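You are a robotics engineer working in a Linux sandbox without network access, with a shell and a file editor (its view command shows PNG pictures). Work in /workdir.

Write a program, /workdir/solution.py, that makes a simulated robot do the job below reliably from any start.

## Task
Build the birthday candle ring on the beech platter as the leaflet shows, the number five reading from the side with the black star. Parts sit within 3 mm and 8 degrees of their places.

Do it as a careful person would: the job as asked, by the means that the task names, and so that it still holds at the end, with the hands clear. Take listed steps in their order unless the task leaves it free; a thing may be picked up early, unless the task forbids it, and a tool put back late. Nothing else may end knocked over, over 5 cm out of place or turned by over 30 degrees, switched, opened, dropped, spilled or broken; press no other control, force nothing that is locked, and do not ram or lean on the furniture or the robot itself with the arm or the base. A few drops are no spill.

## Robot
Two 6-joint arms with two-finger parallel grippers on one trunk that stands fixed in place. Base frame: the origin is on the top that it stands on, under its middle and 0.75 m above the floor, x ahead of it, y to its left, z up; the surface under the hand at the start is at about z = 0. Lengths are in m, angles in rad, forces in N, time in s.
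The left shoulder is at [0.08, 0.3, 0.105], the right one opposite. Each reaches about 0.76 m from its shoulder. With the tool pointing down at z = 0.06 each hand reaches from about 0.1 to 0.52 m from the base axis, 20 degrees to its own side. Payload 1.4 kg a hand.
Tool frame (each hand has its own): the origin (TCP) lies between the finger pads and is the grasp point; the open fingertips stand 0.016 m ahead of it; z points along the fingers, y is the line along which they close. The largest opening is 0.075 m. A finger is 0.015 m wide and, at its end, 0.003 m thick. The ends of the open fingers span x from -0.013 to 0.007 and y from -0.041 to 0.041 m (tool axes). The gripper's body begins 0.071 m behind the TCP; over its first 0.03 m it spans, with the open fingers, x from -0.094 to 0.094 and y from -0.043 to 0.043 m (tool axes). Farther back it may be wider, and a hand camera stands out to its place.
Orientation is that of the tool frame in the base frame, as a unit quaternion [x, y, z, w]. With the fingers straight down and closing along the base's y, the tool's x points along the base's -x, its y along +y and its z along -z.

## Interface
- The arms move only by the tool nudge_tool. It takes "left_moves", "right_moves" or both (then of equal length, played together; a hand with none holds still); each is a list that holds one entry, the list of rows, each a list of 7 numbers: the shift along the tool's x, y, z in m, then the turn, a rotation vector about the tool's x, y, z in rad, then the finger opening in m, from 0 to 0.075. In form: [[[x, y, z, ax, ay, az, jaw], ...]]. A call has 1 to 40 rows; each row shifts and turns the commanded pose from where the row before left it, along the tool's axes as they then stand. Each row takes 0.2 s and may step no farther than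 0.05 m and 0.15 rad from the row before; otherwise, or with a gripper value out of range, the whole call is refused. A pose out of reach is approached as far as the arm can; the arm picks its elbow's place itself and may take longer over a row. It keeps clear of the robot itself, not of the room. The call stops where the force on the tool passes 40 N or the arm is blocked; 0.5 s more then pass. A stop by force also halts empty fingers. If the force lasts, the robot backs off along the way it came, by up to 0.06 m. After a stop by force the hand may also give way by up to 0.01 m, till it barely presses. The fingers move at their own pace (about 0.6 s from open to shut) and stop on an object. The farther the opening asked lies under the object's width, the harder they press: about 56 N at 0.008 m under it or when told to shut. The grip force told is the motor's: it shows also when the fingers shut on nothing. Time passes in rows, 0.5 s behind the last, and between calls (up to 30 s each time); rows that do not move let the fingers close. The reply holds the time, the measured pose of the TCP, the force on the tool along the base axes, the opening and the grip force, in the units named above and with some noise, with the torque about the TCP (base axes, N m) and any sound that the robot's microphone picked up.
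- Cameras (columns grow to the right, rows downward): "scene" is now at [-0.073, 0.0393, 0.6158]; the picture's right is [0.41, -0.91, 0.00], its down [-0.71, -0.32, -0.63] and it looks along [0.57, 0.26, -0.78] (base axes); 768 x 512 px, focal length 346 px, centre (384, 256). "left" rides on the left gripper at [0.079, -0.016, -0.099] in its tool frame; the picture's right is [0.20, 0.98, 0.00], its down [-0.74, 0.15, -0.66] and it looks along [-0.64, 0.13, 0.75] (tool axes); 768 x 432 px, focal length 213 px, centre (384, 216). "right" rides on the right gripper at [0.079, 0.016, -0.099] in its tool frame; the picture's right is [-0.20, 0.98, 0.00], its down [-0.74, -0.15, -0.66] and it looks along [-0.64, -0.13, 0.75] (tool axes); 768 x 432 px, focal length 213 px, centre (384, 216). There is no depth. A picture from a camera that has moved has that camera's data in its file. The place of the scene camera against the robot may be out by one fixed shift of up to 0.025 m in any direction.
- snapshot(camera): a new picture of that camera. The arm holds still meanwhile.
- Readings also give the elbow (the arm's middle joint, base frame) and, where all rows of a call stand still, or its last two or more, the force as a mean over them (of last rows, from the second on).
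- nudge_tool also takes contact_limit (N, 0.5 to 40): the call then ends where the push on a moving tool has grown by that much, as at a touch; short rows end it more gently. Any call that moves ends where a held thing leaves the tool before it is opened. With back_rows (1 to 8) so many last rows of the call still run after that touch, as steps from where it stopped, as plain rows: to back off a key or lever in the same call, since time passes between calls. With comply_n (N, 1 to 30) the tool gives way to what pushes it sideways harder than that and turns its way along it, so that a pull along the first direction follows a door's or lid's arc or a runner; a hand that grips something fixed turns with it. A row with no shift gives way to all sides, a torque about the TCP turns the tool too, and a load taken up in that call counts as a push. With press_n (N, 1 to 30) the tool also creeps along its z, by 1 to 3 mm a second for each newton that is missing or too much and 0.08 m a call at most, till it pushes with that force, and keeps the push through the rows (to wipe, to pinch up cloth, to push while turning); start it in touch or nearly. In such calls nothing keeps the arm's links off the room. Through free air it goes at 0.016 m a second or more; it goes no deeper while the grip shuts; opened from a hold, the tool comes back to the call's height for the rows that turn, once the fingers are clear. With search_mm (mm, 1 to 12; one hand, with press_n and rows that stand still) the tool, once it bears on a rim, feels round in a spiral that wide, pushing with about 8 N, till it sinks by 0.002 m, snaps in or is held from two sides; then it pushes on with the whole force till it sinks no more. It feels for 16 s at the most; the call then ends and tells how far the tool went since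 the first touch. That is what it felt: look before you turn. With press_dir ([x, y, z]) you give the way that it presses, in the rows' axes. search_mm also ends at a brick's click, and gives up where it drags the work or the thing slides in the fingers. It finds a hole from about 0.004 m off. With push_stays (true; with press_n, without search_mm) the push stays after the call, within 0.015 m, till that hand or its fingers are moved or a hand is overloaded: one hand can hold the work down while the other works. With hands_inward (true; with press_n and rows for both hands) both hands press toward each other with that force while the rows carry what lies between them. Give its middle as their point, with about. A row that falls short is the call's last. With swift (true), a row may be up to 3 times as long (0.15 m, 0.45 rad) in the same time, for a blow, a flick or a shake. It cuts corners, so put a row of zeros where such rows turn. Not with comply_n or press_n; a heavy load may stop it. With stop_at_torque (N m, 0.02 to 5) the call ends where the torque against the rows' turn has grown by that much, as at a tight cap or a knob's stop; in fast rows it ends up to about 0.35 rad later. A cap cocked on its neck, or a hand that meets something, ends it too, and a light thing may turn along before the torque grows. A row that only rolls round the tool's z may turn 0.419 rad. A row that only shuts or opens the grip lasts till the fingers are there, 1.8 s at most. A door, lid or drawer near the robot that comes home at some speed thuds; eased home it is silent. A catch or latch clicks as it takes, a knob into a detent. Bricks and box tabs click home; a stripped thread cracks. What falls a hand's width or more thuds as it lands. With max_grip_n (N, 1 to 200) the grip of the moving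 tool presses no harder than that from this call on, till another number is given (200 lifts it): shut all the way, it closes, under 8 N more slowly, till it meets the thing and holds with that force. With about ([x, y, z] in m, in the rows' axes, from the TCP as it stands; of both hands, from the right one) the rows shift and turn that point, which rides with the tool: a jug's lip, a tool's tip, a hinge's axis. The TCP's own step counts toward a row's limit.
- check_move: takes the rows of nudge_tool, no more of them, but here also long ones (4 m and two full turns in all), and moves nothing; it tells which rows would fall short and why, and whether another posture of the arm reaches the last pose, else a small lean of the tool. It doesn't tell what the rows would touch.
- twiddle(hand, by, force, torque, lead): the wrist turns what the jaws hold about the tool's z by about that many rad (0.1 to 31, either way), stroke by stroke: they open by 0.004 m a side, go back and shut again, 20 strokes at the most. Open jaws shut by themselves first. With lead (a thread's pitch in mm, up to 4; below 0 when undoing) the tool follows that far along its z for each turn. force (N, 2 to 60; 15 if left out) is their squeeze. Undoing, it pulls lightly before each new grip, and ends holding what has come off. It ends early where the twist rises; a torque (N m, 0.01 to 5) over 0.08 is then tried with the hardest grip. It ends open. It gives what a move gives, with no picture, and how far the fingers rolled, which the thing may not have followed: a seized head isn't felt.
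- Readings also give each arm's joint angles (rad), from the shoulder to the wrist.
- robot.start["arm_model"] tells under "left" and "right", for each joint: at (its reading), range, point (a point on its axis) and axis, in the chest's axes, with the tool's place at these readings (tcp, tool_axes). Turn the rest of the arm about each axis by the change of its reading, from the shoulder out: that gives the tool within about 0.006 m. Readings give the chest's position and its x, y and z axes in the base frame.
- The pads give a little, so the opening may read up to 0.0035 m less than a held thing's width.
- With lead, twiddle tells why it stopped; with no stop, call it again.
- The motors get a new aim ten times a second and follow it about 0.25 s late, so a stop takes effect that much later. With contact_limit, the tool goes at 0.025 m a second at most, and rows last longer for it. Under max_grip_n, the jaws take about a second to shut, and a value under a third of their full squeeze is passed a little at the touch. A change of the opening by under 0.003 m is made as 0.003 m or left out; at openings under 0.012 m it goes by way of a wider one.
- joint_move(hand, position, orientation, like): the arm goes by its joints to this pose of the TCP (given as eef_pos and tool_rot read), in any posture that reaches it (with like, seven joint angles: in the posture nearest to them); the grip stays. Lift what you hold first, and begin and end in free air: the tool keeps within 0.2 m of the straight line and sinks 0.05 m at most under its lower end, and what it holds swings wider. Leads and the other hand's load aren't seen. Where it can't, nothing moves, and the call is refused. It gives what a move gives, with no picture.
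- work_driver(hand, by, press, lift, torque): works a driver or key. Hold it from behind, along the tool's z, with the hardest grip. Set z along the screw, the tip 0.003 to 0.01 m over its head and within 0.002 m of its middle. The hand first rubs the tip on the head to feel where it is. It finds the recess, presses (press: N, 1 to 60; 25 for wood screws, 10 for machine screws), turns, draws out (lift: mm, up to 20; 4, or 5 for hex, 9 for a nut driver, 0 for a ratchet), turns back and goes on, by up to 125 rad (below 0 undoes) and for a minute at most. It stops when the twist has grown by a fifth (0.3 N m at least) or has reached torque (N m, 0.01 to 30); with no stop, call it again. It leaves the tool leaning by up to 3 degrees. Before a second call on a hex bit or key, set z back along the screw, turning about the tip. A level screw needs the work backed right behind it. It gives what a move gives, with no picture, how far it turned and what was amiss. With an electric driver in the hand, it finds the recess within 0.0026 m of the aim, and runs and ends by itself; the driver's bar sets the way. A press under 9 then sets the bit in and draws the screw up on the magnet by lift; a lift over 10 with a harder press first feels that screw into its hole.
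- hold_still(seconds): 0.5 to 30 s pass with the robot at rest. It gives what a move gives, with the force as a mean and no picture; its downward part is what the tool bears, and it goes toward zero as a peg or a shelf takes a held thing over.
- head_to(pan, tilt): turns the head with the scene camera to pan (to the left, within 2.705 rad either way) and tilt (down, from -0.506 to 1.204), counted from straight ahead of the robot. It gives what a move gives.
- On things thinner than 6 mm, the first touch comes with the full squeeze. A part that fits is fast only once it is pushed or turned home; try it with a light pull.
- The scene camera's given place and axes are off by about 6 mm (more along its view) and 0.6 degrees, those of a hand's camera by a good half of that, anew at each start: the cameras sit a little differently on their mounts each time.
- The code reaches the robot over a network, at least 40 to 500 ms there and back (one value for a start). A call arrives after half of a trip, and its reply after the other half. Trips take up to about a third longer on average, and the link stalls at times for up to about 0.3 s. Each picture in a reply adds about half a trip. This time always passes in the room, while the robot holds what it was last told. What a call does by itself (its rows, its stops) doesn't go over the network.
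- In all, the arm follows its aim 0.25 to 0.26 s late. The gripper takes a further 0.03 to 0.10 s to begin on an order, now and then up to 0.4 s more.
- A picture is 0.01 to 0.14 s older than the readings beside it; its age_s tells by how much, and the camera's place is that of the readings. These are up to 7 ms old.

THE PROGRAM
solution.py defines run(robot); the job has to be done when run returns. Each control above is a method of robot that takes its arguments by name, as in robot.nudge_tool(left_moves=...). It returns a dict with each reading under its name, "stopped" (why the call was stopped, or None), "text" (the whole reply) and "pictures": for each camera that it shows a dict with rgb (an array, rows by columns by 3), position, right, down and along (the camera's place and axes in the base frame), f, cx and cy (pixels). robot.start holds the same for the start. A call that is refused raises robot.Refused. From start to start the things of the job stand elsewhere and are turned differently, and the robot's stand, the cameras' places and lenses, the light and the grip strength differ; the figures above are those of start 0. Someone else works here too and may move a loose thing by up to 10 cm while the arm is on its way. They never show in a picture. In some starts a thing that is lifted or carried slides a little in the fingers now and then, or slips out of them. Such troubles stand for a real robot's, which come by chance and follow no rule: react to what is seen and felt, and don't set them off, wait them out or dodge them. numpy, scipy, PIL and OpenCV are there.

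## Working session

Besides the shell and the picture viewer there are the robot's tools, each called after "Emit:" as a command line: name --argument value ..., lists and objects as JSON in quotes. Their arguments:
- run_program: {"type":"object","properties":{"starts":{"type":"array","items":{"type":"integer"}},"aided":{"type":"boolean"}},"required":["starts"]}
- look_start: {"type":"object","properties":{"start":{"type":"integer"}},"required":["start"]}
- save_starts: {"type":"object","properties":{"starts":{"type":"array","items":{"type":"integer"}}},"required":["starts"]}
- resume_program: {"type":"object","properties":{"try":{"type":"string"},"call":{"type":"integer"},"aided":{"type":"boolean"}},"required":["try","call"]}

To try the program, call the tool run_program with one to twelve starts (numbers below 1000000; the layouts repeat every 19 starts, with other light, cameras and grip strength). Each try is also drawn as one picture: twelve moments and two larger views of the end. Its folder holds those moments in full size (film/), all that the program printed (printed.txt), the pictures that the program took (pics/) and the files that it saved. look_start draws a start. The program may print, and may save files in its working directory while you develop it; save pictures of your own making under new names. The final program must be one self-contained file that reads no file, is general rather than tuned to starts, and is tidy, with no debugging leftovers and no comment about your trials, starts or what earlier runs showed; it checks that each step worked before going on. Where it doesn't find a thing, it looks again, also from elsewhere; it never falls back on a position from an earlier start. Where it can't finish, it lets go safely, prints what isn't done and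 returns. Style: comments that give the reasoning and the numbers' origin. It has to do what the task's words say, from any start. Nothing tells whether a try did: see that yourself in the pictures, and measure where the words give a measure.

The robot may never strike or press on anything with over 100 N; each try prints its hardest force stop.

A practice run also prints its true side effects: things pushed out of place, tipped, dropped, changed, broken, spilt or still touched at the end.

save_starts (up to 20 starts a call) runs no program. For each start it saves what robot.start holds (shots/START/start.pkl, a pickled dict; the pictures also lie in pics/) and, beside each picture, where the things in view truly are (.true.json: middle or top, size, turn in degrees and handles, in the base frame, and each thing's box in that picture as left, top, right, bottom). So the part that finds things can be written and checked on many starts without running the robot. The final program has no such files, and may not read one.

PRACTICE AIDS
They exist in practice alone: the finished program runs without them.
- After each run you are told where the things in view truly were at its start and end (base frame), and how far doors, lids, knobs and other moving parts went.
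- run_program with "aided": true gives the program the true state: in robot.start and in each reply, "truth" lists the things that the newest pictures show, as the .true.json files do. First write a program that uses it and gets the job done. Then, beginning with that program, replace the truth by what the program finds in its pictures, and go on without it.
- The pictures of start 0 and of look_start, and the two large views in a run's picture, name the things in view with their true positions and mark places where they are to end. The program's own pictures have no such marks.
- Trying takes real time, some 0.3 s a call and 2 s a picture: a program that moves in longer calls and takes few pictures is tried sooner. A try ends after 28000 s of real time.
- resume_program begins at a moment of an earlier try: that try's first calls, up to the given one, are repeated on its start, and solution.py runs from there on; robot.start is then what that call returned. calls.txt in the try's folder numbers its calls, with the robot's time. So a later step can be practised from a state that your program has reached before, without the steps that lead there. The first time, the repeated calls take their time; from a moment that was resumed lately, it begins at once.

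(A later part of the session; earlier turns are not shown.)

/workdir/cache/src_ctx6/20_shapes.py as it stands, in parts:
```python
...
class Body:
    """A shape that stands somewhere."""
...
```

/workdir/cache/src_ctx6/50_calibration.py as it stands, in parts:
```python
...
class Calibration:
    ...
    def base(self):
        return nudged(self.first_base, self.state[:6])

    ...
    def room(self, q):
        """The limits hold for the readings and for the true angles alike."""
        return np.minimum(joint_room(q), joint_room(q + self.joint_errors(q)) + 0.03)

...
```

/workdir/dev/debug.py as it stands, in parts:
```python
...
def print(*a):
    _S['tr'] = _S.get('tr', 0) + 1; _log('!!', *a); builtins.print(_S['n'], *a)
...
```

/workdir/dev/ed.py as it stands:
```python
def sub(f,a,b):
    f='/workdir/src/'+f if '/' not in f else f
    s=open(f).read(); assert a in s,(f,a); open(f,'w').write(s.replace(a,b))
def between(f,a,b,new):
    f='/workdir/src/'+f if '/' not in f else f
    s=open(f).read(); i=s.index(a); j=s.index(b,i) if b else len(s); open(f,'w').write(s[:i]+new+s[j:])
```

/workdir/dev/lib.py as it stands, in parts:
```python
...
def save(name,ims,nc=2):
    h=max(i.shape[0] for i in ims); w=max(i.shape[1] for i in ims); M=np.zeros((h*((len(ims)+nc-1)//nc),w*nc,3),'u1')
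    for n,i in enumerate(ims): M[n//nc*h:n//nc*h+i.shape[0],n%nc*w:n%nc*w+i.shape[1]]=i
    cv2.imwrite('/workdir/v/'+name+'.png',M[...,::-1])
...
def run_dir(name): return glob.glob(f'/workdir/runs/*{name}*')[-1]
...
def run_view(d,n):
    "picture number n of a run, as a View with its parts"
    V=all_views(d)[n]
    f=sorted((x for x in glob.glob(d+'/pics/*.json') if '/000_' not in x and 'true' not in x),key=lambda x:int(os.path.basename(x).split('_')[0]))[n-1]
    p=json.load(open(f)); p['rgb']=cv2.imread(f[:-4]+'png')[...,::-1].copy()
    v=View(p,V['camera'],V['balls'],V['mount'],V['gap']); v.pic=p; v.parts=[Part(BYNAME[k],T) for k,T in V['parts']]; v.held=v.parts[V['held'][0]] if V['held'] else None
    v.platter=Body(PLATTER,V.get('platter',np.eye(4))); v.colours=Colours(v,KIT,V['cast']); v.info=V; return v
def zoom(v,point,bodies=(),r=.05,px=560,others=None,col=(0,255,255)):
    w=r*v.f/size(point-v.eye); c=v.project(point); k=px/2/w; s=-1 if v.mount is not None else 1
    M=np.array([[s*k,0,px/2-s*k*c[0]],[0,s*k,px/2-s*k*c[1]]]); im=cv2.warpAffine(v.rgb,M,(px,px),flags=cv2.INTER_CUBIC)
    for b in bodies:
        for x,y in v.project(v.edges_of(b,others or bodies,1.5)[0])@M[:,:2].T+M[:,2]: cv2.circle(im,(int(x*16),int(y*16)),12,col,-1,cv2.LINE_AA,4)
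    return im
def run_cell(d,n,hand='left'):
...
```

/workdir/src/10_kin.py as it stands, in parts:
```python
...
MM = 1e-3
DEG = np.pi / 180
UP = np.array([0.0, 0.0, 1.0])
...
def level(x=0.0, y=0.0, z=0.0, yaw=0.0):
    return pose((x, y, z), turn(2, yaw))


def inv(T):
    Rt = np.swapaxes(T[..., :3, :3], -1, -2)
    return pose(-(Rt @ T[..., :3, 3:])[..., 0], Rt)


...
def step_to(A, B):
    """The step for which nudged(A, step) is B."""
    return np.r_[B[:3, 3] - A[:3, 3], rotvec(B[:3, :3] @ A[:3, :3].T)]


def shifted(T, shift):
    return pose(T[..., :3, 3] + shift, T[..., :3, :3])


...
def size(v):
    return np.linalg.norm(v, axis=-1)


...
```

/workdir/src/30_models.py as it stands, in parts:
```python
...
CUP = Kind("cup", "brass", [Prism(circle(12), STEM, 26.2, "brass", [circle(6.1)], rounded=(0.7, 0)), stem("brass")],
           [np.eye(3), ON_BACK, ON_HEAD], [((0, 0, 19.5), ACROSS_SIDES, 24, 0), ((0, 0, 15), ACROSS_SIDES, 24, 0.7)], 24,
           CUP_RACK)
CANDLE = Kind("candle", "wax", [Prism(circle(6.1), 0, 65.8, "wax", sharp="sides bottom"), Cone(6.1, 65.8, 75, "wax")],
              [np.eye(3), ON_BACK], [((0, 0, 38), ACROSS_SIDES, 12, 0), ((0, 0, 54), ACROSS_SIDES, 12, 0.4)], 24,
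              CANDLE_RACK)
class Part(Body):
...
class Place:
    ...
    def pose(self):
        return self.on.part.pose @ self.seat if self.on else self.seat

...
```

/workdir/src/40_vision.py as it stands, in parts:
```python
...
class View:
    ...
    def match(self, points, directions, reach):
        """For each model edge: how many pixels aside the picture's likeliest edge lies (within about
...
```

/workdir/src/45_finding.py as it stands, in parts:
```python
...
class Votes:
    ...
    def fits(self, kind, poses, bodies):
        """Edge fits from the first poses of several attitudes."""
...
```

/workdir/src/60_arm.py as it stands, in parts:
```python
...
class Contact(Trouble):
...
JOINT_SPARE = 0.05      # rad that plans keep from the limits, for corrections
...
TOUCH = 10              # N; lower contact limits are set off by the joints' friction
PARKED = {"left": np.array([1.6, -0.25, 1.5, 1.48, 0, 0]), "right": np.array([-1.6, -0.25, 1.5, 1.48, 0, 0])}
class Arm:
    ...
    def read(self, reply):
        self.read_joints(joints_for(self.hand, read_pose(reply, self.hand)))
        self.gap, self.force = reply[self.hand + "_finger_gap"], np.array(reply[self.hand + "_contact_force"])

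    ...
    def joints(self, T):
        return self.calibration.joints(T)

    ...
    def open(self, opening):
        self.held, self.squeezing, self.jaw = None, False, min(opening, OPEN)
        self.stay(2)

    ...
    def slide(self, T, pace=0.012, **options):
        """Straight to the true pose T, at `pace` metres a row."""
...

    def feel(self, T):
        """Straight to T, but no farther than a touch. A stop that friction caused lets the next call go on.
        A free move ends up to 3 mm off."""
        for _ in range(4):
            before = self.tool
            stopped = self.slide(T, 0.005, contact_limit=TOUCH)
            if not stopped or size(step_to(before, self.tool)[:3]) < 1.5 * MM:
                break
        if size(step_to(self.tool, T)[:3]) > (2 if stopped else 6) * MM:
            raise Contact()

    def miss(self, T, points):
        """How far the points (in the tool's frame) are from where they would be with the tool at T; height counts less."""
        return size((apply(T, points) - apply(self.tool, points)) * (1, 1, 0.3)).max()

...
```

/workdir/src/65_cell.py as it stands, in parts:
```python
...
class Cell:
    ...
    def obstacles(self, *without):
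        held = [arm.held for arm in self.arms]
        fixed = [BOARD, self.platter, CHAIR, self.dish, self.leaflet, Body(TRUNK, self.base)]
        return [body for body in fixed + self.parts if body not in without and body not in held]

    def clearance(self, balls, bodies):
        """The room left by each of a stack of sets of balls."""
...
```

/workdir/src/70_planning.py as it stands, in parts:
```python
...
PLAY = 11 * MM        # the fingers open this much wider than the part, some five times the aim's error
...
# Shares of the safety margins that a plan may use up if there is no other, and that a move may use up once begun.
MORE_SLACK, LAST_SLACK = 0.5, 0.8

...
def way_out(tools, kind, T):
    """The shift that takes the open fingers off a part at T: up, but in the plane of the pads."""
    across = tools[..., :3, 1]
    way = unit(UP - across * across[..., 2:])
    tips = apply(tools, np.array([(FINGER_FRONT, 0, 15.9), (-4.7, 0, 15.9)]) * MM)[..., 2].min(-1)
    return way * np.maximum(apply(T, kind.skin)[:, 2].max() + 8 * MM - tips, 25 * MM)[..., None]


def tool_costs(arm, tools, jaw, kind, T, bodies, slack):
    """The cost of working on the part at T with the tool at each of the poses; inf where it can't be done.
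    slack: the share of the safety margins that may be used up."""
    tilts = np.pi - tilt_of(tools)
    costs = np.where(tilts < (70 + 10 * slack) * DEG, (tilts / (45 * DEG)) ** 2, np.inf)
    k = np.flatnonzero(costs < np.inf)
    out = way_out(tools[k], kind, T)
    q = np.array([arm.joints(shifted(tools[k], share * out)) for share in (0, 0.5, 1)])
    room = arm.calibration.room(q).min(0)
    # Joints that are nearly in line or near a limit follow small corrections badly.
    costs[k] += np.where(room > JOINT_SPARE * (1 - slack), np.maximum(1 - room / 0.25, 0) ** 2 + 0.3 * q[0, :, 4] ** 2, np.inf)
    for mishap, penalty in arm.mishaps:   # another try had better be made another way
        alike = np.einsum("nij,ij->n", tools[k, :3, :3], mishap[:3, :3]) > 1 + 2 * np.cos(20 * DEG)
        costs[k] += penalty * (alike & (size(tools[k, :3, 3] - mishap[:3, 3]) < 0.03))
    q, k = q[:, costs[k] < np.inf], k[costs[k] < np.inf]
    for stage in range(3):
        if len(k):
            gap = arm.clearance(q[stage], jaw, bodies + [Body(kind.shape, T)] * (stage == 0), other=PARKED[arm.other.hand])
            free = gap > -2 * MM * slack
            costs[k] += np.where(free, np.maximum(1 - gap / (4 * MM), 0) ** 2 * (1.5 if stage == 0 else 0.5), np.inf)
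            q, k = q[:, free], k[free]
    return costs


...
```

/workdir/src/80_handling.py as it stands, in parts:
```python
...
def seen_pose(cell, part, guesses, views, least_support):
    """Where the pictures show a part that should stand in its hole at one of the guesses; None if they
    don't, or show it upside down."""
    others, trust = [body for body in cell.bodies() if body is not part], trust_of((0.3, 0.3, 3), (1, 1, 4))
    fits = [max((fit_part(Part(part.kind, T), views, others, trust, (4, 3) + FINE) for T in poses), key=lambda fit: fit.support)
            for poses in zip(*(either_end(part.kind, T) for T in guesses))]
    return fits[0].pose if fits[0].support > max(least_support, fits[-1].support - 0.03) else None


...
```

View /workdir/v/fin.png

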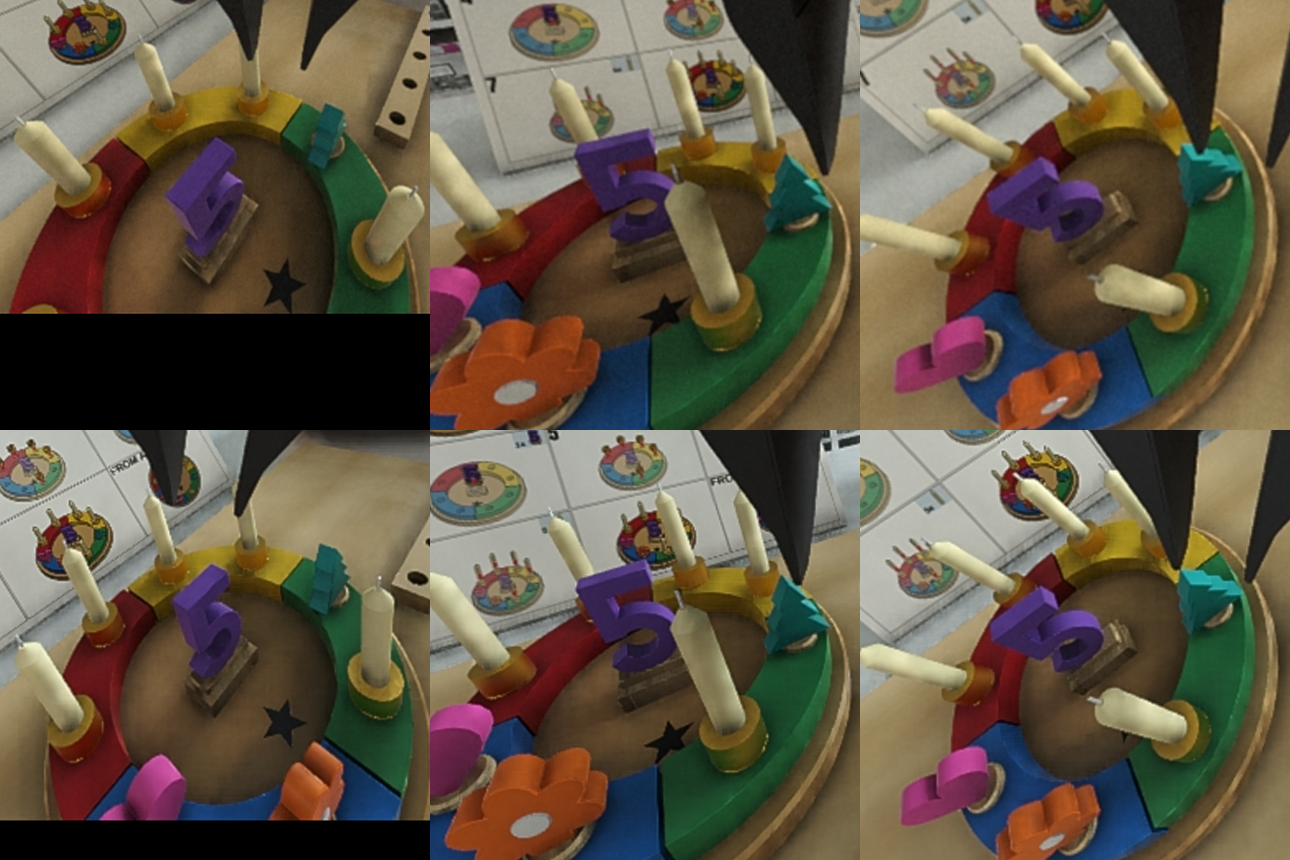

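```bash
cd /workdir && sed -n 872,920p runs/018_start96/log.txt | cut -c1-200; echo; sed -n 795,826p runs/018_start100/log.txt | cut -c1-200; grep -h "seated" runs/018*/log.txt | awk '{print $2,$3,$4,$5,$6,$7,$8}' | grep candle | head -30
```

```text
   c624 t883 l rows1  tool[ 29.6  73.2 102.8] foot[31.  75.9 64. ] gap10.9 F[-3.  -3.6 -2. ]  
  look c625 p120 sup0.72 n1595 blur1.03 trim [ 0.3 -0.4  0.1] [-0.1 -0.   0. ] cpu0.5 
  air   candle [0.1 0.  0. ] [ 0.  -0.1  0. ] sup 0.95 0.96 n 38 at [31.6 75.9 64.1] tilt 0.2
  easure_carrier cup [0.1 0.1 0. ] [ 0. -0. -0.] sup 0.72 0.72 0.77 n 91 at [31.  76.2 37.1] tilt 0.0
   c626 t885 l rows1  tool[ 29.3  72.6 102.3] foot[30.9 75.4 63.5] gap10.9 F[4.2 3.  0.7]  
   c627 t886 l rows1  tool[ 29.2  73.3 102.6] foot[30.7 76.3 63.9] gap10.9 F[-4.4 -3.3 -2.1]  
   c628 t887 l rows1  tool[ 30.   74.8 104. ] foot[31.5 77.9 65.3] gap10.9 F[-3.  -2.4 -1.6]  
   c629 t888 l rows1  tool[ 30.3  73.8 103.8] foot[31.7 76.8 65.1] gap10.9 F[-1.  -0.6 -0.6]  
   c630 t889 l rows1  tool[ 28.5  72.3 103.1] foot[29.9 75.1 64.3] gap10.9 F[-2.4 -2.1 -2. ]  
   c631 t890 l rows1  tool[ 28.4  72.6 103.1] foot[29.8 75.4 64.3] gap10.9 F[-1.7 -2.4 -0.9]  
  look c632 p121 sup0.72 n1625 blur1.02 trim [ 0.1 -0.4  0.1] [-0.1 -0.   0. ] cpu0.5 
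  air   candle [-0. -0. -0.] [-0.  0.  0.] sup 0.96 0.98 n 39 at [29.7 76.2 64.5] tilt 0.2
  easure_carrier cup [-0.1 -0.1  0. ] [-0.  0. -0.] sup 0.73 0.73 0.82 n 89 at [30.9 76.2 37.1] tilt 0.0
   c633 t891 l rows1  tool[ 28.7  73.4 103.3] foot[30.2 76.3 64.6] gap10.9 F[1.6 1.1 0.7]  
   c634 t892 l rows1  tool[ 29.1  73.6 103.9] foot[30.6 76.5 65.2] gap10.9 F[-1.2 -1.  -2.7]  
   c635 t893 l rows1  tool[ 29.1  73.6 103.9] foot[30.7 76.5 65.2] gap10.9 F[-1.8 -0.2 -1.1]  
   c636 t894 l rows1  tool[ 29.6  73.1 103.8] foot[31.1 76.  65.1] gap10.9 F[-2.2 -0.9 -0.7]  
  look c637 p122 sup0.73 n1596 blur1.02 trim [ 0.2 -0.3  0.1] [-0.1  0.  -0. ] cpu0.4 
  air   candle [ 0. -0. -0.] [-0. -0. -0.] sup 0.95 0.97 n 39 at [31.4 76.4 65. ] tilt 0.1
  easure_carrier cup [-0.1 -0.1  0. ] [ 0.  0. -0.] sup 0.73 0.73 0.81 n 87 at [30.8 76.1 37.1] tilt 0.0
  PUSH off(tool x,y) 0.53 -0.39 h 15.9 rot [ 0.1 -0.1 -0.2]
   c638 t897 l rows6 {'press_n': 7} tool[30.3 73.5 89. ] foot[32.  76.4 50.3] gap10.9 F[-0.9  0.9  1.7]  
   c639 t899 l rows6 {'press_n': 7} tool[30.1 73.4 87.2] foot[31.8 76.5 48.5] gap10.9 F[-2.6 -1.8  4.6]  
   c640 t901 l rows6 {'press_n': 14} tool[29.9 73.1 86.1] foot[31.8 76.3 47.4] gap10.9 F[-2.5 -0.8 17.2]  
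   c641 t901 l rows1  tool[30.1 73.4 86.6] foot[32.  76.5 47.9] gap10.9 F[-3.3 -3.   5.5]  
  PUSHED True off(tool x,y) 0.88 -0.78 h -1.2 rot [ 0.3 -0.5 -0.2]
RELEASE held-home [ 1.1  0.4 -1.2] [ 0.3 -0.5 -0.2]
   c642 t903 l rows2  tool[29.9 73.2 87. ] gap22.9 F[0.6 0.9 1. ]  
   c643 t905 l rows8  tool[ 32.3  73.2 145.5] gap22.9 F[-4.5 -2.2 -2.7]  
  look c644 p123 sup0.73 n1328 blur1.03 trim [ 0.4 -0.3  0.3] [-0.  -0.1 -0.1] cpu0.5 
  easure_carrier cup [ 0.8 -0.4  0. ] [0. 0. 0.] sup 0.70 0.70 0.86 n 80 at [31.6 75.7 37.1] tilt 0.0
  seated candle True sup 0.92 n 54 [ 0.1  0.  -2.2] [0.1 0.1 0. ]
LOSE candle [31.6 75.7 86.6] None
!! candle in the cup at 67.5 degrees: it isn't seen to stand as it should
SEARCH ['candle']
   c646 t911 l rows18  tool[-74.7  14.5 147.1] gap22.9 F[2.  1.1 1.4]  
  look c647 p124 sup0.75 n2047 blur1.07 trim [ 0.2 -0.2 -0. ] [-0.   0.1 -0.1] cpu0.7 
   c649 t914 l rows6  tool[-12.7  52.6 191. ] gap22.9 F[-0.7 -0.4 -1.8]  
  look c650 p125 sup0.77 n2112 blur1.06 trim [ 0.4 -0.4  0.2] [-0.  0. -0.] cpu0.7 
   c652 t918 l rows12  tool[ 23.5 -44.8 138.3] gap22.9 F[-0.4 -0.6  0.9]  
  look c653 p126 sup0.79 n2161 blur1.02 trim [ 1.5 -1.6 -0.3] [ 0.  -0.2 -0.2] cpu0.6 
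  look c654 p127 sup0.81 n863 blur1.07 head cpu0.3 
  found candle [31.8 75.6 86.7] tilt 0 yaw -16 sup 0.83 paint 0.36 candle in the cup at 67.5 degrees
  still missing [] leaflet [179.3  -6.3] dish [ 107.5 -571. ] cpu 5
TAKE candle [ -65.9 -184.1   48.6] -> candle in the cup at -67.5 degrees left cost 0.8 tooltilt 15 spot [-3.  0.  3.] grip [ 0.  0. 38.] cpu 132
   c656 t928 l rows11  tool[ -67.1 -179.9  110. ] gap22.9 F[1.3 1.2 1.5]  
  look c657 p128 sup0.80 n1183 blur1.02 trim [0.  0.3 0.1] [ 0.1 -0.  -0.1] cpu0.4 
  easure candle [ 0.2 -0.7 -0.1] [-0.2 -0.1  0.2] sup 0.37 0.39 0.34 0.35 0.34 0.40 0.35 0.31 n 53 at [ -65.8 -184.6   11. ] tilt 0.0
   c658 t930 l rows1  tool[ -66.9 -180.4  110.5] gap22.9 F[ 1.6 -0.3  0.2]  

  air   candle [-0.  0.  0.] [ 0.  0. -0.] sup 0.91 0.90 n 41 at [ 78.2 -33.3  64.8] tilt 0.3
  easure_carrier cup [-0.1  0.   0. ] [-0.  0.  0.] sup 0.65 0.65 0.54 n 85 at [ 77.2 -32.7  37.2] tilt 0.0
   c564 t743 l rows1  tool[ 73.7 -37.6 103.4] foot[ 76.5 -32.9  64.7] gap10.8 F[-0.7 -0.1 -0.6]  
   c565 t744 l rows1  tool[ 74.4 -37.7 103.4] foot[ 77.1 -33.   64.8] gap10.8 F[3.3 0.6 2.2]  
  look c566 p114 sup0.66 n2050 blur1.16 trim [ 0.  -0.6  0.1] [-0.1 -0.  -0.1] cpu0.7 
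  air   candle [-0. -0. -0.] [-0.  0.  0.] sup 0.91 0.90 n 40 at [ 77.7 -32.7  65.1] tilt 0.1
  easure_carrier cup [-0. -0.  0.] [ 0. -0.  0.] sup 0.65 0.65 0.46 n 89 at [ 77.1 -32.7  37.2] tilt 0.0
  PUSH off(tool x,y) 0.33 -0.50 h 15.9 rot [-0.1 -0.1  0. ]
   c567 t747 l rows6 {'press_n': 7} tool[ 74.2 -37.8  87.9] foot[ 76.9 -33.2  49.3] gap10.8 F[3.  1.2 7.7]  
   c568 t749 l rows6 {'press_n': 7} tool[ 74.1 -37.8  87.7] foot[ 76.9 -33.2  49.1] gap10.8 F[2.3 0.3 9.8]  
   c569 t750 l rows6 {'press_n': 14} tool[ 73.9 -37.7  87.2] foot[ 76.8 -33.   48.5] gap10.8 F[-0.5  0.4 15.4]  
   c570 t751 l rows1  tool[ 74.2 -37.6  87.9] foot[ 77.1 -32.9  49.2] gap10.8 F[-4.3 -1.   5.3]  
  PUSHED True off(tool x,y) -0.11 -0.09 h -0.0 rot [ 0.  -0.3  0. ]
RELEASE held-home [ 0.  -0.1 -0. ] [ 0.  -0.3  0. ]
   c571 t753 l rows2  tool[ 73.9 -37.8  88.1] gap22.8 F[ 1.1 -0.3  1.8]  
   c572 t755 l rows8  tool[ 73.7 -38.2 146.1] gap22.8 F[-3.5 -1.4 -2.5]  
  look c573 p115 sup0.69 n1836 blur1.16 trim [ 0.1 -0.3  0.4] [-0.  -0.1 -0. ] cpu0.6 
  easure_carrier cup [0.2 0.1 0. ] [-0.  0. -0.] sup 0.67 0.67 0.54 n 80 at [ 77.3 -32.7  37.2] tilt 0.0
  seated candle True sup 0.92 n 59 [ 0.1  0.  -2.1] [ 0.1 -0.3 -0. ]
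LOSE candle [ 77.3 -32.7  86.7] None
!! candle in the cup at -22.5 degrees: it isn't seen to stand as it should
SEARCH ['candle']
   c575 t760 l rows17  tool[ -22.2 -113.6  134. ] gap22.8 F[2.5 0.5 0.9]  
  look c576 p116 sup0.73 n1897 blur1.21 trim [-0.3  0.7 -0.1] [ 0.  -0.   0.1] cpu0.6 
   c578 t765 l rows17  tool[-168.9   60.   174.3] gap22.8 F[-1.7  1.   1. ]  
  look c579 p117 sup0.76 n2223 blur1.18 trim [-1.1 -0.8 -0.6] [-0.1 -0.1  0.1] cpu0.8 
   c581 t770 l rows17  tool[-44.7   7.1 148.3] gap22.8 F[-1.2 -2.6 -2. ]  
  look c582 p118 sup0.79 n2239 blur1.20 trim [ 0.2 -0.5  0.2] [ 0.1 -0.1 -0.2] cpu0.6 
  look c583 p119 sup0.74 n838 blur1.11 head cpu0.3 
  found candle [ 77.2 -32.9  86.7] tilt 0 yaw 105 sup 0.84 paint 0.45 candle in the cup at -22.5 degrees
  still missing [] leaflet [219.  -59.5] dish [ 108.5 -571. ] cpu 5
TAKE candle [ -66.  -315.7   48.6] -> candle in the cup at 67.5 degrees left cost 0.8 tooltilt 15 spot [-3.  0.  3.] grip [ 0.  0. 38.] cpu 124
candle True sup 0.81 n 55 [
candle True sup 0.92 n 59 [
candle True sup 0.89 n 50 [
candle True sup 0.92 n 50 [-0.
candle True sup 0.96 n 52 [-0.
candle True sup 0.87 n 187 [
candle True sup 0.91 n 178 [-0.
candle True sup 0.79 n 170 [-0.
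candle True sup 0.81 n 115 [
candle True sup 0.94 n 190 [0.2
candle True sup 0.82 n 59 [
candle True sup 0.81 n 51 [
candle True sup 0.92 n 54 [
candle True sup 0.95 n 59 [
candle True sup 0.95 n 49 [-0.1
candle True sup 0.86 n 169 [-0.
candle True sup 0.86 n 160 [0.1
candle True sup 0.76 n 215 [-0.2
candle True sup 0.79 n 92 [-0.1
candle True sup 0.95 n 196 [0.1
```

```bash
cd /workdir && grep -h -A2 "contact_limit.*stopped" runs/01[348]*/log.txt | grep -v "^--" | cut -c1-150 | head -70
```

```text
   c41 t128 l rows6 {'contact_limit': 10} tool[  13.4 -260.5   48.8] gap45.0 F[ 2.1 -3.7 -0.8] stopped in row 4 (left hand): the force on the tool cha
   c42 t130 l rows4 {'contact_limit': 10} tool[  13.5 -262.1   34. ] gap45.0 F[-4.7  6.6 -0.6]  
   c43 t131 l rows1  tool[  12.5 -260.8   31.6] gap45.0 F[ 3.  -4.2  0.3]  
   c100 t245 l rows6 {'contact_limit': 10} tool[100.9 229.5  52.3] gap45.0 F[ 0.1  0.2 -2. ] stopped in row 3 (left hand): the force on the tool chang
   c101 t246 l rows4 {'contact_limit': 10} tool[101.  229.6  48.5] gap45.0 F[-0.1  1.2 -1.8] stopped in row 3 (left hand): the force on the tool chang
   c102 t248 l rows3 {'contact_limit': 10} tool[101.1 230.3  37. ] gap45.0 F[2.2 1.3 2.1]  
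   c103 t249 l rows1  tool[100.6 230.4  31.5] gap45.0 F[4.7 6.  1. ]  
   c461 t762 l rows6 {'contact_limit': 10} tool[-183.4  350.4   54. ] gap34.8 F[ 0.9 -5.7 -2. ] stopped in row 3 (left hand): the force on the tool ch
   c462 t764 l rows5 {'contact_limit': 10} tool[-182.8  350.2   32.2] gap34.8 F[1.  0.9 2.2]  
   c463 t765 l rows1  tool[-183.9  350.4   31.6] gap34.8 F[-0.4 -1.6  3. ]  
   c1372 t1768 l rows5 {'contact_limit': 10} tool[ 29.9 -75.2 126.2] foot[ 31.3 -75.8  62.8] gap10.8 F[-4.2  0.4 -0.8] stopped in row 5 (left hand): t
   c1373 t1769 l rows3 {'contact_limit': 10} tool[ 29.7 -75.1 126.2] foot[ 30.9 -75.7  62.8] gap10.8 F[-4.5 -0.3  0.1] stopped in row 3 (left hand): t
   c1374 t1771 l rows6  tool[ 31.9 -75.5 170.8] foot[ 33.4 -76.1 107.4] gap10.8 F[-5.1 -0.6 -3.3]  
PUT rack [ -66. -316.   11.] rim 27.0
   c109 t190 l rows5 {'contact_limit': 10} tool[100.8 232.3  46.5] foot[ 93.9 233.8  25.9] gap34.2 F[ 0.5  0.2 -2.6] stopped in row 3 (left hand): the
   c110 t191 l rows3 {'contact_limit': 10} tool[102.1 233.3  37.6] foot[ 95.3 234.8  17. ] gap34.2 F[1.4 0.1 0.7]  
   c111 t192 l rows1  tool[101.6 231.9  32.7] foot[ 94.8 233.6  12.1] gap34.2 F[5.8 5.7 0. ]  
   c58 t130 l rows6 {'contact_limit': 10} tool[100.9 230.1  51.1] gap45.0 F[-3.5 -2.3 -2.1] stopped in row 3 (left hand): the force on the tool change
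   c59 t131 l rows4 {'contact_limit': 10} tool[103.2 232.4  37.3] gap45.0 F[-4.9 -5.6 -1.6] stopped in row 4 (left hand): the force on the tool change
   c60 t132 l rows1 {'contact_limit': 10} tool[102.9 232.1  35.7] gap45.0 F[-0.4 -0.4  0.3] stopped in row 1 (left hand): the force on the tool change
   c61 t134 l rows1 {'contact_limit': 10} tool[100.9 230.2  33.1] gap45.0 F[1.6 2.4 1.1] stopped in row 1 (left hand): the force on the tool changed b
   c62 t134 l rows1  tool[ 99.6 228.9  31.1] gap45.0 F[-2.2 -2.6 -1.5]  
   c63 t135 l rows1  tool[102.7 231.3  36.3] gap45.0 F[-5.7 -5.3 -2.3]  
   c1258 t1419 l rows5 {'contact_limit': 10} tool[-76.3 -34.9  78.6] foot[-76.4 -34.4  47.2] gap21.8 F[-2.1 -0.3  0.3] stopped in row 5 (left hand): t
   c1259 t1420 l rows2 {'contact_limit': 10} tool[-75.8 -36.4  78.4] foot[-75.7 -36.3  47. ] gap21.8 F[-3.1 -0.1  1.8] stopped in row 2 (left hand): t
   c1260 t1421 l rows2 {'contact_limit': 10} tool[-76.7 -36.   78.8] foot[-76.6 -35.7  47.4] gap21.8 F[0.  1.6 0.5] stopped in row 2 (left hand): the 
   c1261 t1423 l rows7  tool[-74.8 -34.6 137.4] foot[-74.6 -34.1 106. ] gap21.8 F[-2.1 -2.  -3.2]  
PUT rack [-110.  156.   11.] rim 21.2
   c1919 t2109 l rows5 {'contact_limit': 10} tool[-111.   157.4   52.4] foot[-110.8  157.1   21.6] gap21.8 F[-2.3 -4.5 -0.7] stopped in row 5 (left ha
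   c1920 t2110 l rows2 {'contact_limit': 10} tool[-111.7  157.2   45.4] foot[-111.6  156.9   14.6] gap21.8 F[-0.6  0.3  2.7]  
   c1921 t2111 l rows1  tool[-111.6  157.2   43.7] foot[-111.6  156.8   13. ] gap21.8 F[-1.  -1.1  0.6]  
   c90 t246 l rows5 {'contact_limit': 10} tool[102.3 232.4  30.8] gap45.1 F[-5.3 -3.4 -1.1] stopped in row 5 (left hand): the force on the tool change
   c91 t247 l rows1 {'contact_limit': 10} tool[102.4 232.6  32. ] gap45.1 F[ 0.1  0.  -0.1]  
   c92 t248 l rows1  tool[100.6 232.   30.2] gap45.1 F[6.1 5.1 0.7]  
   c403 t703 l rows5 {'contact_limit': 10} tool[-130.7 -168.2   57.1] foot[-128.5 -172.4   20.3] gap11.1 F[-0.5  0.7  0.1] stopped in row 5 (left hand
   c404 t704 l rows2 {'contact_limit': 10} tool[-131.  -167.9   57. ] foot[-128.8 -172.1   20.2] gap11.1 F[-2.5  1.8  1.3] stopped in row 2 (left hand
   c405 t706 l rows5  tool[-131.  -167.9   76.4] foot[-128.9 -172.1   39.7] gap11.1 F[-0.7  0.5 -1.5]  
   c406 t707 l rows3  tool[-132.7 -167.    72.3] foot[-130.6 -170.7   35.5] gap11.1 F[ 0.4 -0.6  0.9]  
   c408 t710 l rows5 {'contact_limit': 10} tool[-131.7 -167.4   57.1] foot[-129.5 -171.3   20.4] gap11.1 F[ 0.3 -0.3  0.3] stopped in row 5 (left hand
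   c409 t711 l rows2 {'contact_limit': 10} tool[-131.8 -167.2   57. ] foot[-129.7 -171.1   20.3] gap11.1 F[-1.6  2.6  0.9] stopped in row 2 (left hand
   c410 t712 l rows5  tool[-130.9 -168.3   75.5] foot[-128.8 -172.2   38.8] gap11.1 F[ 0.1 -0.2 -3.3]  
   c411 t714 l rows3  tool[-132.2 -165.8   72.6] foot[-130.2 -169.9   35.9] gap11.1 F[ 1.4 -2.   1.2]  
   c415 t718 l rows5 {'contact_limit': 10} tool[-131.1 -167.6   57. ] foot[-128.9 -171.6   20.3] gap11.1 F[-1.   0.5 -0.4] stopped in row 5 (left hand
   c416 t719 l rows2 {'contact_limit': 10} tool[-131.2 -167.7   57. ] foot[-129.  -171.7   20.3] gap11.1 F[-2.3  1.5  0.6] stopped in row 2 (left hand
   c417 t721 l rows5  tool[-130.1 -168.9   76.5] foot[-127.9 -173.    39.8] gap11.1 F[ 0.3  0.1 -2. ]  
   c418 t722 l rows3  tool[-132.4 -167.2   72.6] foot[-130.1 -171.1   35.9] gap11.1 F[ 0.1 -2.5  1.9]  
   c420 t724 l rows5 {'contact_limit': 10} tool[-132.5 -166.4   56.8] foot[-130.5 -170.6   20.1] gap11.1 F[-2.9  2.2  0.4] stopped in row 5 (left hand
   c421 t726 l rows2 {'contact_limit': 10} tool[-132.5 -165.5   56.6] foot[-130.6 -169.5   19.9] gap11.1 F[-2.4  1.7  0.1] stopped in row 2 (left hand
   c422 t729 l rows12  tool[-132.1 -166.1  142.5] foot[-130.  -170.1  105.9] gap11.1 F[-0.5  3.  -2.9]  
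PUT rack [-132. -170.   11.] rim 21.0
   c25 t94 l rows5 {'contact_limit': 10} tool[  33.8 -184.8   50.7] gap45.0 F[-3.9  5.7 -1. ] stopped in row 4 (left hand): the force on the tool chan
   c26 t96 l rows4 {'contact_limit': 10} tool[  32.6 -183.4   37.4] gap45.0 F[-2.7  2.5 -0.8] stopped in row 4 (left hand): the force on the tool chan
   c27 t97 l rows1 {'contact_limit': 10} tool[  32.6 -183.5   34.4] gap45.0 F[-2.9  3.1 -1. ]  
   c28 t98 l rows3 {'max_grip_n': 60} tool[  32.9 -183.6   33.8] gap34.0 F[ 5.1 -6.7  1.5]  
   c57 t111 l rows5 {'contact_limit': 10} tool[102.4 228.7  33.6] gap45.2 F[-1.5 -1.5 -0.4] stopped in row 5 (left hand): the force on the tool change
   c58 t112 l rows1 {'contact_limit': 10} tool[101.  228.7  31.7] gap45.2 F[5.3 4.3 1.1]  
   c59 t113 l rows1  tool[101.1 230.8  33.3] gap45.2 F[ 0.6 -0.8 -1.1]  
   c76 t137 l rows5 {'contact_limit': 10} tool[100.  231.8  38.5] gap45.0 F[ 1.9  0.2 -1.4] stopped in row 5 (left hand): the force on the tool change
   c77 t139 l rows2 {'contact_limit': 10} tool[100.6 232.1  37.6] gap45.0 F[-2.4 -1.3 -0.4] stopped in row 2 (left hand): the force on the tool change
!! yellow quarter: the hand met something
   c78 t142 l rows12  tool[100.6 230.9 124.6] gap45.0 F[8.2 8.  3.2]  
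```

```bash
cd /workdir && cat > dev/seated.py <<'E'
import sys,re,glob,collections,numpy as np
np.set_printoptions(precision=1,suppress=True,linewidth=200)
D=collections.defaultdict(list)
for name in sys.argv[1:]:
  for d in sorted(glob.glob(f'/workdir/runs/*{name}*')):
    prev=''
    for l in open(d+'/log.txt'):
        m=re.match(r'  seated (\w+).* (True|False) sup ([\d. ]+) n (\d+) \[(.*?)\] \[(.*?)\]',l)
        if m:
            k='quarter' if 'quarter' in l else m[1]
            D[k,'rel' if 'carrier' in prev else 'insp'].append([float(m[3].split()[0]),*map(float,m[5].split()),*map(float,m[6].split())])
        prev=l
for k,v in sorted(D.items()):
    v=np.array(v); print(k,len(v),'sup min %.2f med %.2f'%(v[:,0].min(),np.median(v[:,0])),'xy max %.1f'%np.hypot(v[:,1],v[:,2]).max(),'z',np.percentile(v[:,3],[0,25,50,75,100]),'tilt max %.1f yaw max %.1f'%(np.hypot(v[:,4],v[:,5]).max(),abs(v[:,6]).max()))
E
python3 dev/seated.py 018; cat > dev/z2.py <<'E'
exec(open('/workdir/dev/lib.py').read())
ims=[]
for r,n,p in (('018_start96',123,(31.6,75.7)),('018_start100',115,(77.3,-32.7)),('018_start96',125,(31.6,75.7))):
    v=run_view(run_dir(r),n); c=Part(CANDLE,level(p[0]*MM,p[1]*MM,.0491))
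    ims+=[zoom(v,c.middle+.01*UP,r=.04,px=430),zoom(v,c.middle+.01*UP,[c],r=.04,px=430,others=[c]+[q for q in v.parts if q.kind is CUP])]
save('z',[ims[k] for k in (0,2,4,1,3,5)],3)
E
python3 dev/z2.py
```

```text
('candle', 'insp') 10 sup min 0.76 med 0.86 xy max 0.2 z [-0.2  0.   0.1  0.2  0.3] tilt max 0.4 yaw max 0.0
('candle', 'rel') 10 sup min 0.81 med 0.92 xy max 0.1 z [-2.2 -0.6 -0.4 -0.2  0. ] tilt max 0.4 yaw max 0.0
('cup', 'insp') 10 sup min 0.67 med 0.85 xy max 0.2 z [-0.2 -0.1 -0.1  0.   0.1] tilt max 0.4 yaw max 0.0
('cup', 'rel') 10 sup min 0.65 med 0.83 xy max 0.4 z [-0.8 -0.3 -0.1  0.1  1.5] tilt max 0.6 yaw max 0.0
('five', 'insp') 2 sup min 0.69 med 0.72 xy max 0.2 z [0. 0. 0. 0. 0.] tilt max 0.2 yaw max 0.8
('five', 'rel') 2 sup min 0.60 med 0.67 xy max 0.2 z [0.1 0.1 0.2 0.2 0.2] tilt max 0.1 yaw max 0.5
('flower', 'insp') 2 sup min 0.61 med 0.64 xy max 0.5 z [-0.1 -0.1  0.   0.1  0.1] tilt max 0.3 yaw max 0.9
('flower', 'rel') 2 sup min 0.60 med 0.69 xy max 0.4 z [-0.5 -0.2  0.1  0.4  0.7] tilt max 0.5 yaw max 1.3
('heart', 'insp') 2 sup min 0.72 med 0.76 xy max 0.3 z [-0.1 -0.1 -0.1 -0.   0. ] tilt max 0.1 yaw max 0.4
('heart', 'rel') 2 sup min 0.73 med 0.75 xy max 0.6 z [-1.1 -0.9 -0.7 -0.4 -0.2] tilt max 0.8 yaw max 2.7
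('quarter', 'insp') 8 sup min 0.72 med 0.79 xy max 0.5 z [-0.3 -0.2 -0.1  0.   0.3] tilt max 1.2 yaw max 1.8
('quarter', 'rel') 8 sup min 0.79 med 0.81 xy max 0.7 z [-0.4 -0.1 -0.1  0.   0.1] tilt max 1.6 yaw max 0.8
('tree', 'insp') 2 sup min 0.67 med 0.68 xy max 0.2 z [0.2 0.2 0.2 0.3 0.3] tilt max 0.3 yaw max 0.9
('tree', 'rel') 2 sup min 0.72 med 0.74 xy max 0.6 z [-0.4 -0.2 -0.1  0.   0.2] tilt max 0.6 yaw max 1.3
```

View /workdir/v/z.png

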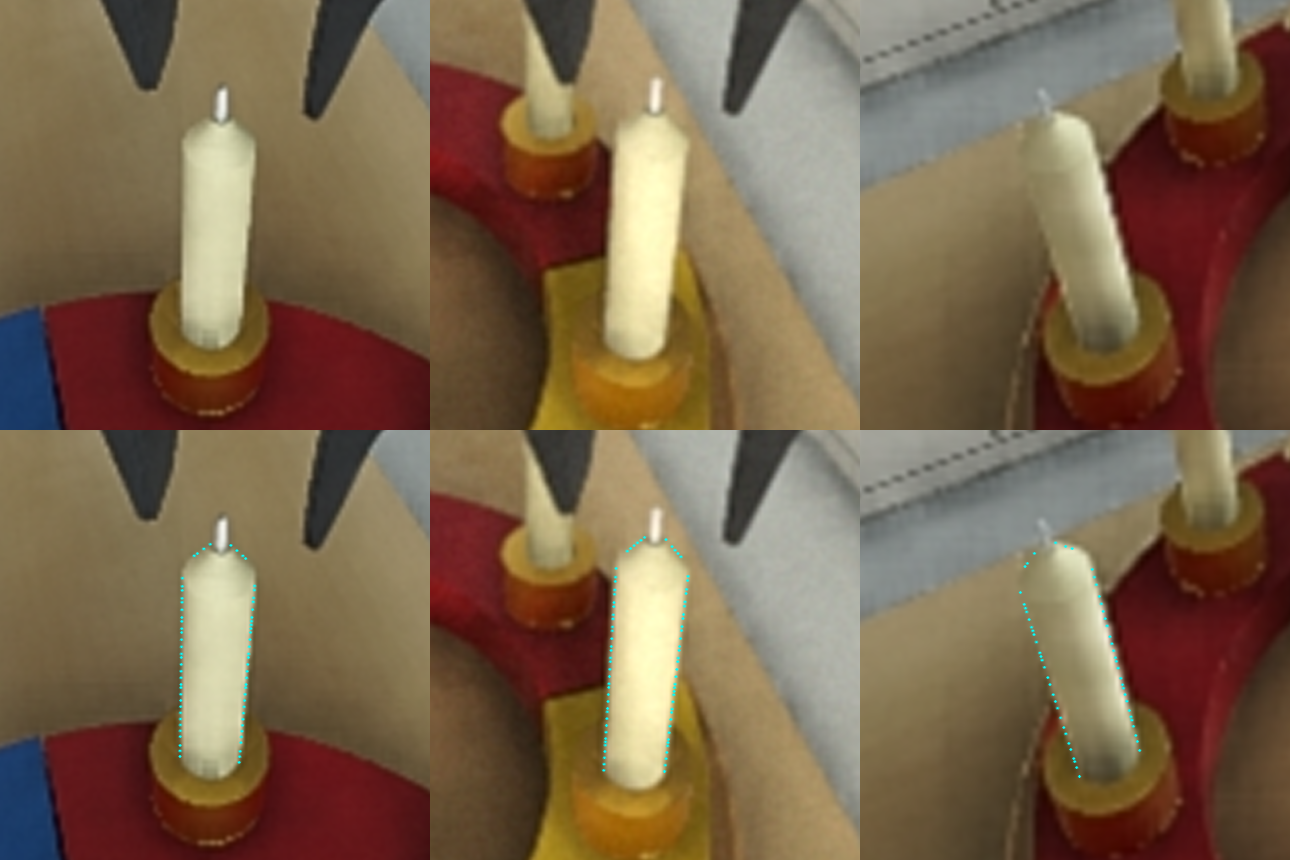

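```bash
cd /workdir && sed -n 500,545p runs/018_start100/log.txt | cut -c1-190; cat > dev/z2.py <<'E'
exec(open('/workdir/dev/lib.py').read())
cell=run_cell(run_dir('018_start100'),70); arm=cell.working; arm.jaw=.024
place=next(p for p in cell.places if not p.part); print(place.name,cell.base[:2,3])
poses=place.pose@place.kind.spins; tools=poses@inv(arm.grip); print(arm.grip)
out=way_out(tools,CUP,poses[0]); q=np.array([arm.joints(shifted(tools,s*out)) for s in (0,.5,1)]); room=arm.calibration.room(q).min(0)
for k in np.flatnonzero(room>-.1): print(k,'%.3f'%room[k],q[0,k],[round(1e3*arm.clearance(q[s,k:k+1],arm.jaw+PLAY,cell.obstacles()+[Body(CUP.shape,poses[0])]*(s==0),other=PARKED['right'])[0],1) for s in range(3)],'self',round(1e3*arm.clearance(q[0,k:k+1],arm.jaw+PLAY,[Body(CUP.shape,poses[0])])[0],1))
E
python3 dev/z2.py
```

```text
   c358 t468 l rows1  tool[-203.5  246.3   24.3] foot[-178.4  246.2   12.7] gap22.6 F[-2.6  5.   0.1]  
   c359 t468 l rows1  tool[-203.7  245.7   24. ] foot[-178.6  245.7   12.4] gap22.6 F[-1.8  5.6  0. ]  
   c360 t469 l rows1  tool[-203.7  245.7   24.4] foot[-178.6  245.6   12.8] gap22.6 F[-0.8  1.2 -1.5]  
   c361 t470 l rows1  tool[-204.1  246.8   25.7] foot[-179.1  246.8   14.1] gap22.6 F[-1.5  2.7 -1.5]  
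   c362 t471 l rows1  tool[-204.4  246.3   25.2] foot[-179.3  246.2   13.5] gap22.6 F[-1.9  3.1 -0.1]  
  look c363 p72 sup0.78 n771 blur1.17 trim [-0.   0.5 -0.4] [ 0.  -0.1  0. ] cpu0.4 
  air   cup [ 0. -0. -0.] [-0.  0.  0.] sup 0.79 0.83 n 135 at [-178.7  246.8   13.4] tilt 90.1
  PUSH off(tool x,y) 0.16 0.67 h 1.3 rot [ 0.1 -0.2 -0.1]
   c364 t473 l rows6 {'press_n': 7} tool[-202.5  246.    22.2] foot[-177.3  246.    10.8] gap22.6 F[-4.2  4.1  8.7]  
   c365 t474 l rows1  tool[-202.4  245.8   22.7] foot[-177.2  245.8   11.3] gap22.6 F[-1.9  2.9  4.4]  
  PUSHED True off(tool x,y) 1.67 -0.33 h -0.8 rot [ 0.1 -0.7  0.1]
RELEASE held-home [ 1.7 -0.3 -0.8] [ 0.1 -0.7  0.1]
   c366 t475 l rows2  tool[-203.1  245.6   21.8] gap34.8 F[ 0.4 -4.1  0.3]  
   c367 t476 l rows4  tool[-203.4  246.6   45.5] gap34.8 F[-2.6  4.2 -1. ]  
  look c368 p73 sup0.69 n1014 blur1.17 trim [ 0.1 -0.1 -0.6] [ 0.1 -0.1  0. ] cpu0.5 
  easure cup [ 0.6 -0.7  0. ] [ 0.2 -0.   0.3] sup 0.77 0.77 0.77 0.77 0.76 0.77 0.77 0.77 0.59 0.59 0.60 0.60 0.56 0.61 0.60 0.60 n 117 at [-178.3  245.4   12.1] tilt 90.0
   c369 t479 l rows8  tool[-203.7  247.4  121. ] gap34.8 F[ 0.5 -2.9 -2.5]  
TAKE cup [-191.4  245.3   12.1] -> cup at -157.5 degrees left cost 4.1 tooltilt 37 spot [ 1.   0.  13.5] grip [ 0.   0.  19.5] cpu 70
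   c371 t488 l rows37  tool[-205.1  242.3   51. ] gap34.8 F[ 2.  -2.4  2.3]  
  look c372 p74 sup0.90 n1100 blur1.21 trim [-0.1  0.1 -0.2] [ 0.1 -0.1 -0.1] cpu0.3 
  easure cup [ 0.3  0.9 -0.1] [-0.1 -0.   0.6] sup 0.77 0.76 0.76 0.76 0.77 0.76 0.74 0.76 0.57 0.54 0.52 0.53 0.56 0.52 0.55 0.55 n 77 at [-178.   246.2   12. ] tilt 90.0
   c373 t489 l rows1  tool[-207.1  245.1   46.4] gap34.8 F[ 2.  -4.4  0.1]  
   c374 t490 l rows5 {'contact_limit': 10} tool[-206.9  245.9   21.2] gap34.8 F[-3.   5.1 -1.6]  
   c375 t492 l rows3 {'max_grip_n': 60} tool[-206.7  245.8   19.8] gap22.8 F[-1.8  4.1 -0.8]  
  look c376 p75 sup0.88 n778 blur1.22 trim [ 0.6  0.  -0.6] [ 0.  -0.1 -0.2] cpu0.2 
  STAND   cup [-0.1  0.4  0. ] [-0.1 -0.   0.2] sup 0.76 0.75 n 90 at [-178.1  246.6   12. ] tilt 90.0
   c377 t494 l rows5  tool[-205.9  246.3   44.7] foot[-178.4  247.1   37.3] gap22.8 F[-1.2  3.3 -2.5]  
PUT cup at -157.5 degrees [-76.8 -31.1  37.3] rim 47.3
   c379 t502 l rows39  tool[-85.7 -30.7  90.3] foot[-79.  -32.8  62.8] gap22.8 F[-1.   1.3  1.5]  
  look c380 p76 sup0.68 n1460 blur1.16 trim [-0.1 -0.2 -0.2] [-0.1 -0.1 -0.1] cpu0.5 
  air   cup [ 0.1  0.2 -0. ] [ 0.1 -0.1 -0. ] sup 0.80 0.81 n 90 at [-78.6 -33.1  62.7] tilt 0.3
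  easure_carrier green quarter [-0.2  0.2  0. ] [-0.3  0.1  0.5] sup 0.73 0.73 0.82 n 294 at [-54.3 -53.1  29.2] tilt 0.0
   c381 t504 l rows1  tool[-84.2 -28.2  88.9] foot[-77.2 -30.1  61.3] gap22.8 F[-1.6  1.9  0.1]  
   c382 t504 l rows1  tool[-84.2 -28.2  89. ] foot[-77.2 -30.1  61.4] gap22.8 F[-0.1  1.5  0.3]  
   c383 t505 l rows1  tool[-83.6 -27.9  90. ] foot[-76.5 -29.8  62.4] gap22.8 F[-1.   0.  -3.4]  
   c384 t506 l rows1  tool[-84.7 -28.4  90.2] foot[-77.6 -30.2  62.6] gap22.8 F[0.2 2.5 1. ]  
   c385 t507 l rows3 {'contact_limit': 10} tool[-84.5 -28.9  78. ] foot[-77.5 -31.   50.5] gap22.8 F[-1.   1.4  1.7]  
   c386 t508 l rows1  tool[-84.3 -29.5  76.5] foot[-77.3 -31.5  49. ] gap22.8 F[-1.1  3.1  0.7]  
   c387 t509 l rows1  tool[-84.3 -29.2  76.7] foot[-77.2 -31.2  49.1] gap22.8 F[-0.4 -0.7 -0.7]  
  look c388 p77 sup0.67 n1364 blur1.17 trim [-0.2 -0.5 -0.3] [-0.1 -0.1 -0.1] cpu0.6 
  air   cup [ 0.   0.1 -0. ] [ 0. -0.  0.] sup 0.84 0.83 n 90 at [-76.6 -31.3  49.4] tilt 0.1
  easure_carrier green quarter [-0.3  0.   0. ] [0.  0.  0.2] sup 0.72 0.72 0.69 n 274 at [-54.6 -53.1  29.2] tilt 0.0
   c389 t510 l rows1  tool[-84.7 -30.4  76.2] foot[-77.7 -32.2  48.6] gap22.8 F[-0.1  1.3  1.8]  
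   c390 t511 l rows1  tool[-85.5 -29.6  75.9] foot[-78.4 -31.4  48.3] gap22.8 F[ 2.  -1.6  0.2]  
   c391 t512 l rows1  tool[-85.2 -29.2  75.6] foot[-78.1 -31.1  48. ] gap22.8 F[ 0.5 -2.7 -0.8]  
   c392 t513 l rows1  tool[-84.2 -29.2  77.1] foot[-77.1 -31.1  49.5] gap22.8 F[ 0.6 -1.6 -2.9]  
cup at -157.5 degrees [-0.31 -0.43]
[[-0.72  0.    0.7  -0.01]
 [-0.    1.   -0.   -0.  ]
 [-0.7  -0.   -0.72  0.03]
 [ 0.    0.    0.    1.  ]]
6 -0.035 [ 0.98  0.49  1.84  1.48 -0.4   0.44] [np.float64(-11.8), np.float64(-2.6), np.float64(9.9)] self 3.1
7 0.058 [ 1.09  0.39  1.98  1.38 -0.49  0.58] [np.float64(-8.0), np.float64(4.0), np.float64(12.5)] self 3.1
8 0.165 [ 1.19  0.27  2.14  1.27 -0.58  0.73] [np.float64(-1.6), np.float64(10.9), np.float64(20.0)] self 3.1
9 0.280 [ 1.29  0.12  2.31  1.14 -0.66  0.91] [np.float64(-1.6), np.float64(10.9), np.float64(20.0)] self 3.1
10 0.398 [ 1.37 -0.06  2.48  1.01 -0.73  1.12] [np.float64(-1.7), np.float64(10.8), np.float64(20.0)] self 3.0
11 0.394 [ 1.43 -0.31  2.66  0.89 -0.77  1.4 ] [np.float64(-8.3), np.float64(-1.0), np.float64(5.0)] self 3.0
12 0.232 [ 1.43 -0.65  2.82  0.82 -0.77  1.76] [np.float64(-9.4), np.float64(-1.8), np.float64(7.6)] self 3.2
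16 0.213 [-0.35 -0.7   2.84  0.82  0.77 -1.82] [np.float64(-14.7), np.float64(-4.9), np.float64(5.1)] self 3.1
17 0.372 [-0.36 -0.34  2.68  0.88  0.78 -1.44] [np.float64(-15.4), np.float64(-9.2), np.float64(-6.3)] self 3.1
18 0.411 [-0.31 -0.08  2.51  1.    0.74 -1.15] [np.float64(-15.9), np.float64(-15.9), np.float64(-10.9)] self 3.1
19 0.294 [-0.23  0.11  2.33  1.13  0.67 -0.93] [np.float64(-16.8), np.float64(-16.7), np.float64(-11.6)] self 3.0
20 0.178 [-0.14  0.26  2.16  1.26  0.59 -0.75] [np.float64(-11.5), np.float64(-10.5), np.float64(-7.3)] self 3.0
21 0.070 [-0.04  0.38  2.    1.37  0.51 -0.59] [np.float64(-16.3), np.float64(-9.4), np.float64(-5.8)] self 3.1
22 -0.026 [ 0.07  0.48  1.86  1.47  0.41 -0.45] [np.float64(-25.7), np.float64(-13.2), np.float64(-3.2)] self 3.1
```

```bash
cd /workdir && python3 - <<'E'
exec(open('dev/ed.py').read())
sub('70_planning.py',"MORE_SLACK, LAST_SLACK = 0.5, 0.8","MORE_SLACK, LAST_SLACK = 0.5, 1.0")
sub('70_planning.py',"(70 + 10 * slack) * DEG","(70 + 8 * slack) * DEG")
sub('70_planning.py',"room > JOINT_SPARE * (1 - slack)","room > JOINT_SPARE * (1 - 0.8 * slack)")
sub('70_planning.py',"free = gap > -2 * MM * slack","free = gap > -2.5 * MM * slack")
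between('60_arm.py','    def feel(self','    def miss(','''    def feel(self, T):
        """Straight to T, but no farther than a touch. With the arm stretched, friction alone may set off the
        stop, so a stop is tried again with a higher limit. A free move ends up to 3 mm off."""
        for limit in (TOUCH, 1.5 * TOUCH, 1.5 * TOUCH, 1.5 * TOUCH):
            before = self.tool
            stopped = self.slide(T, 0.005, contact_limit=limit)
            if not stopped or size(step_to(before, self.tool)[:3]) < 1.5 * MM and limit > TOUCH:
                break
        if size(step_to(self.tool, T)[:3]) > (2 if stopped else 6) * MM:
            raise Contact()

''')
sub('80_handling.py','''    return fits[0].pose if fits[0].support > max(least_support, fits[-1].support - 0.03) else None
''','''    if fits[0].support > max(least_support, fits[-1].support - 0.03):
        floor = min(T[2, 3] for T in guesses)   # it can't be lower than that, though one picture may make it seem so
        return shifted(fits[0].pose, max(floor - fits[0].pose[2, 3], 0) * UP)
''')
E
sh dev/build.sh
```

```text
2319 solution.py
```

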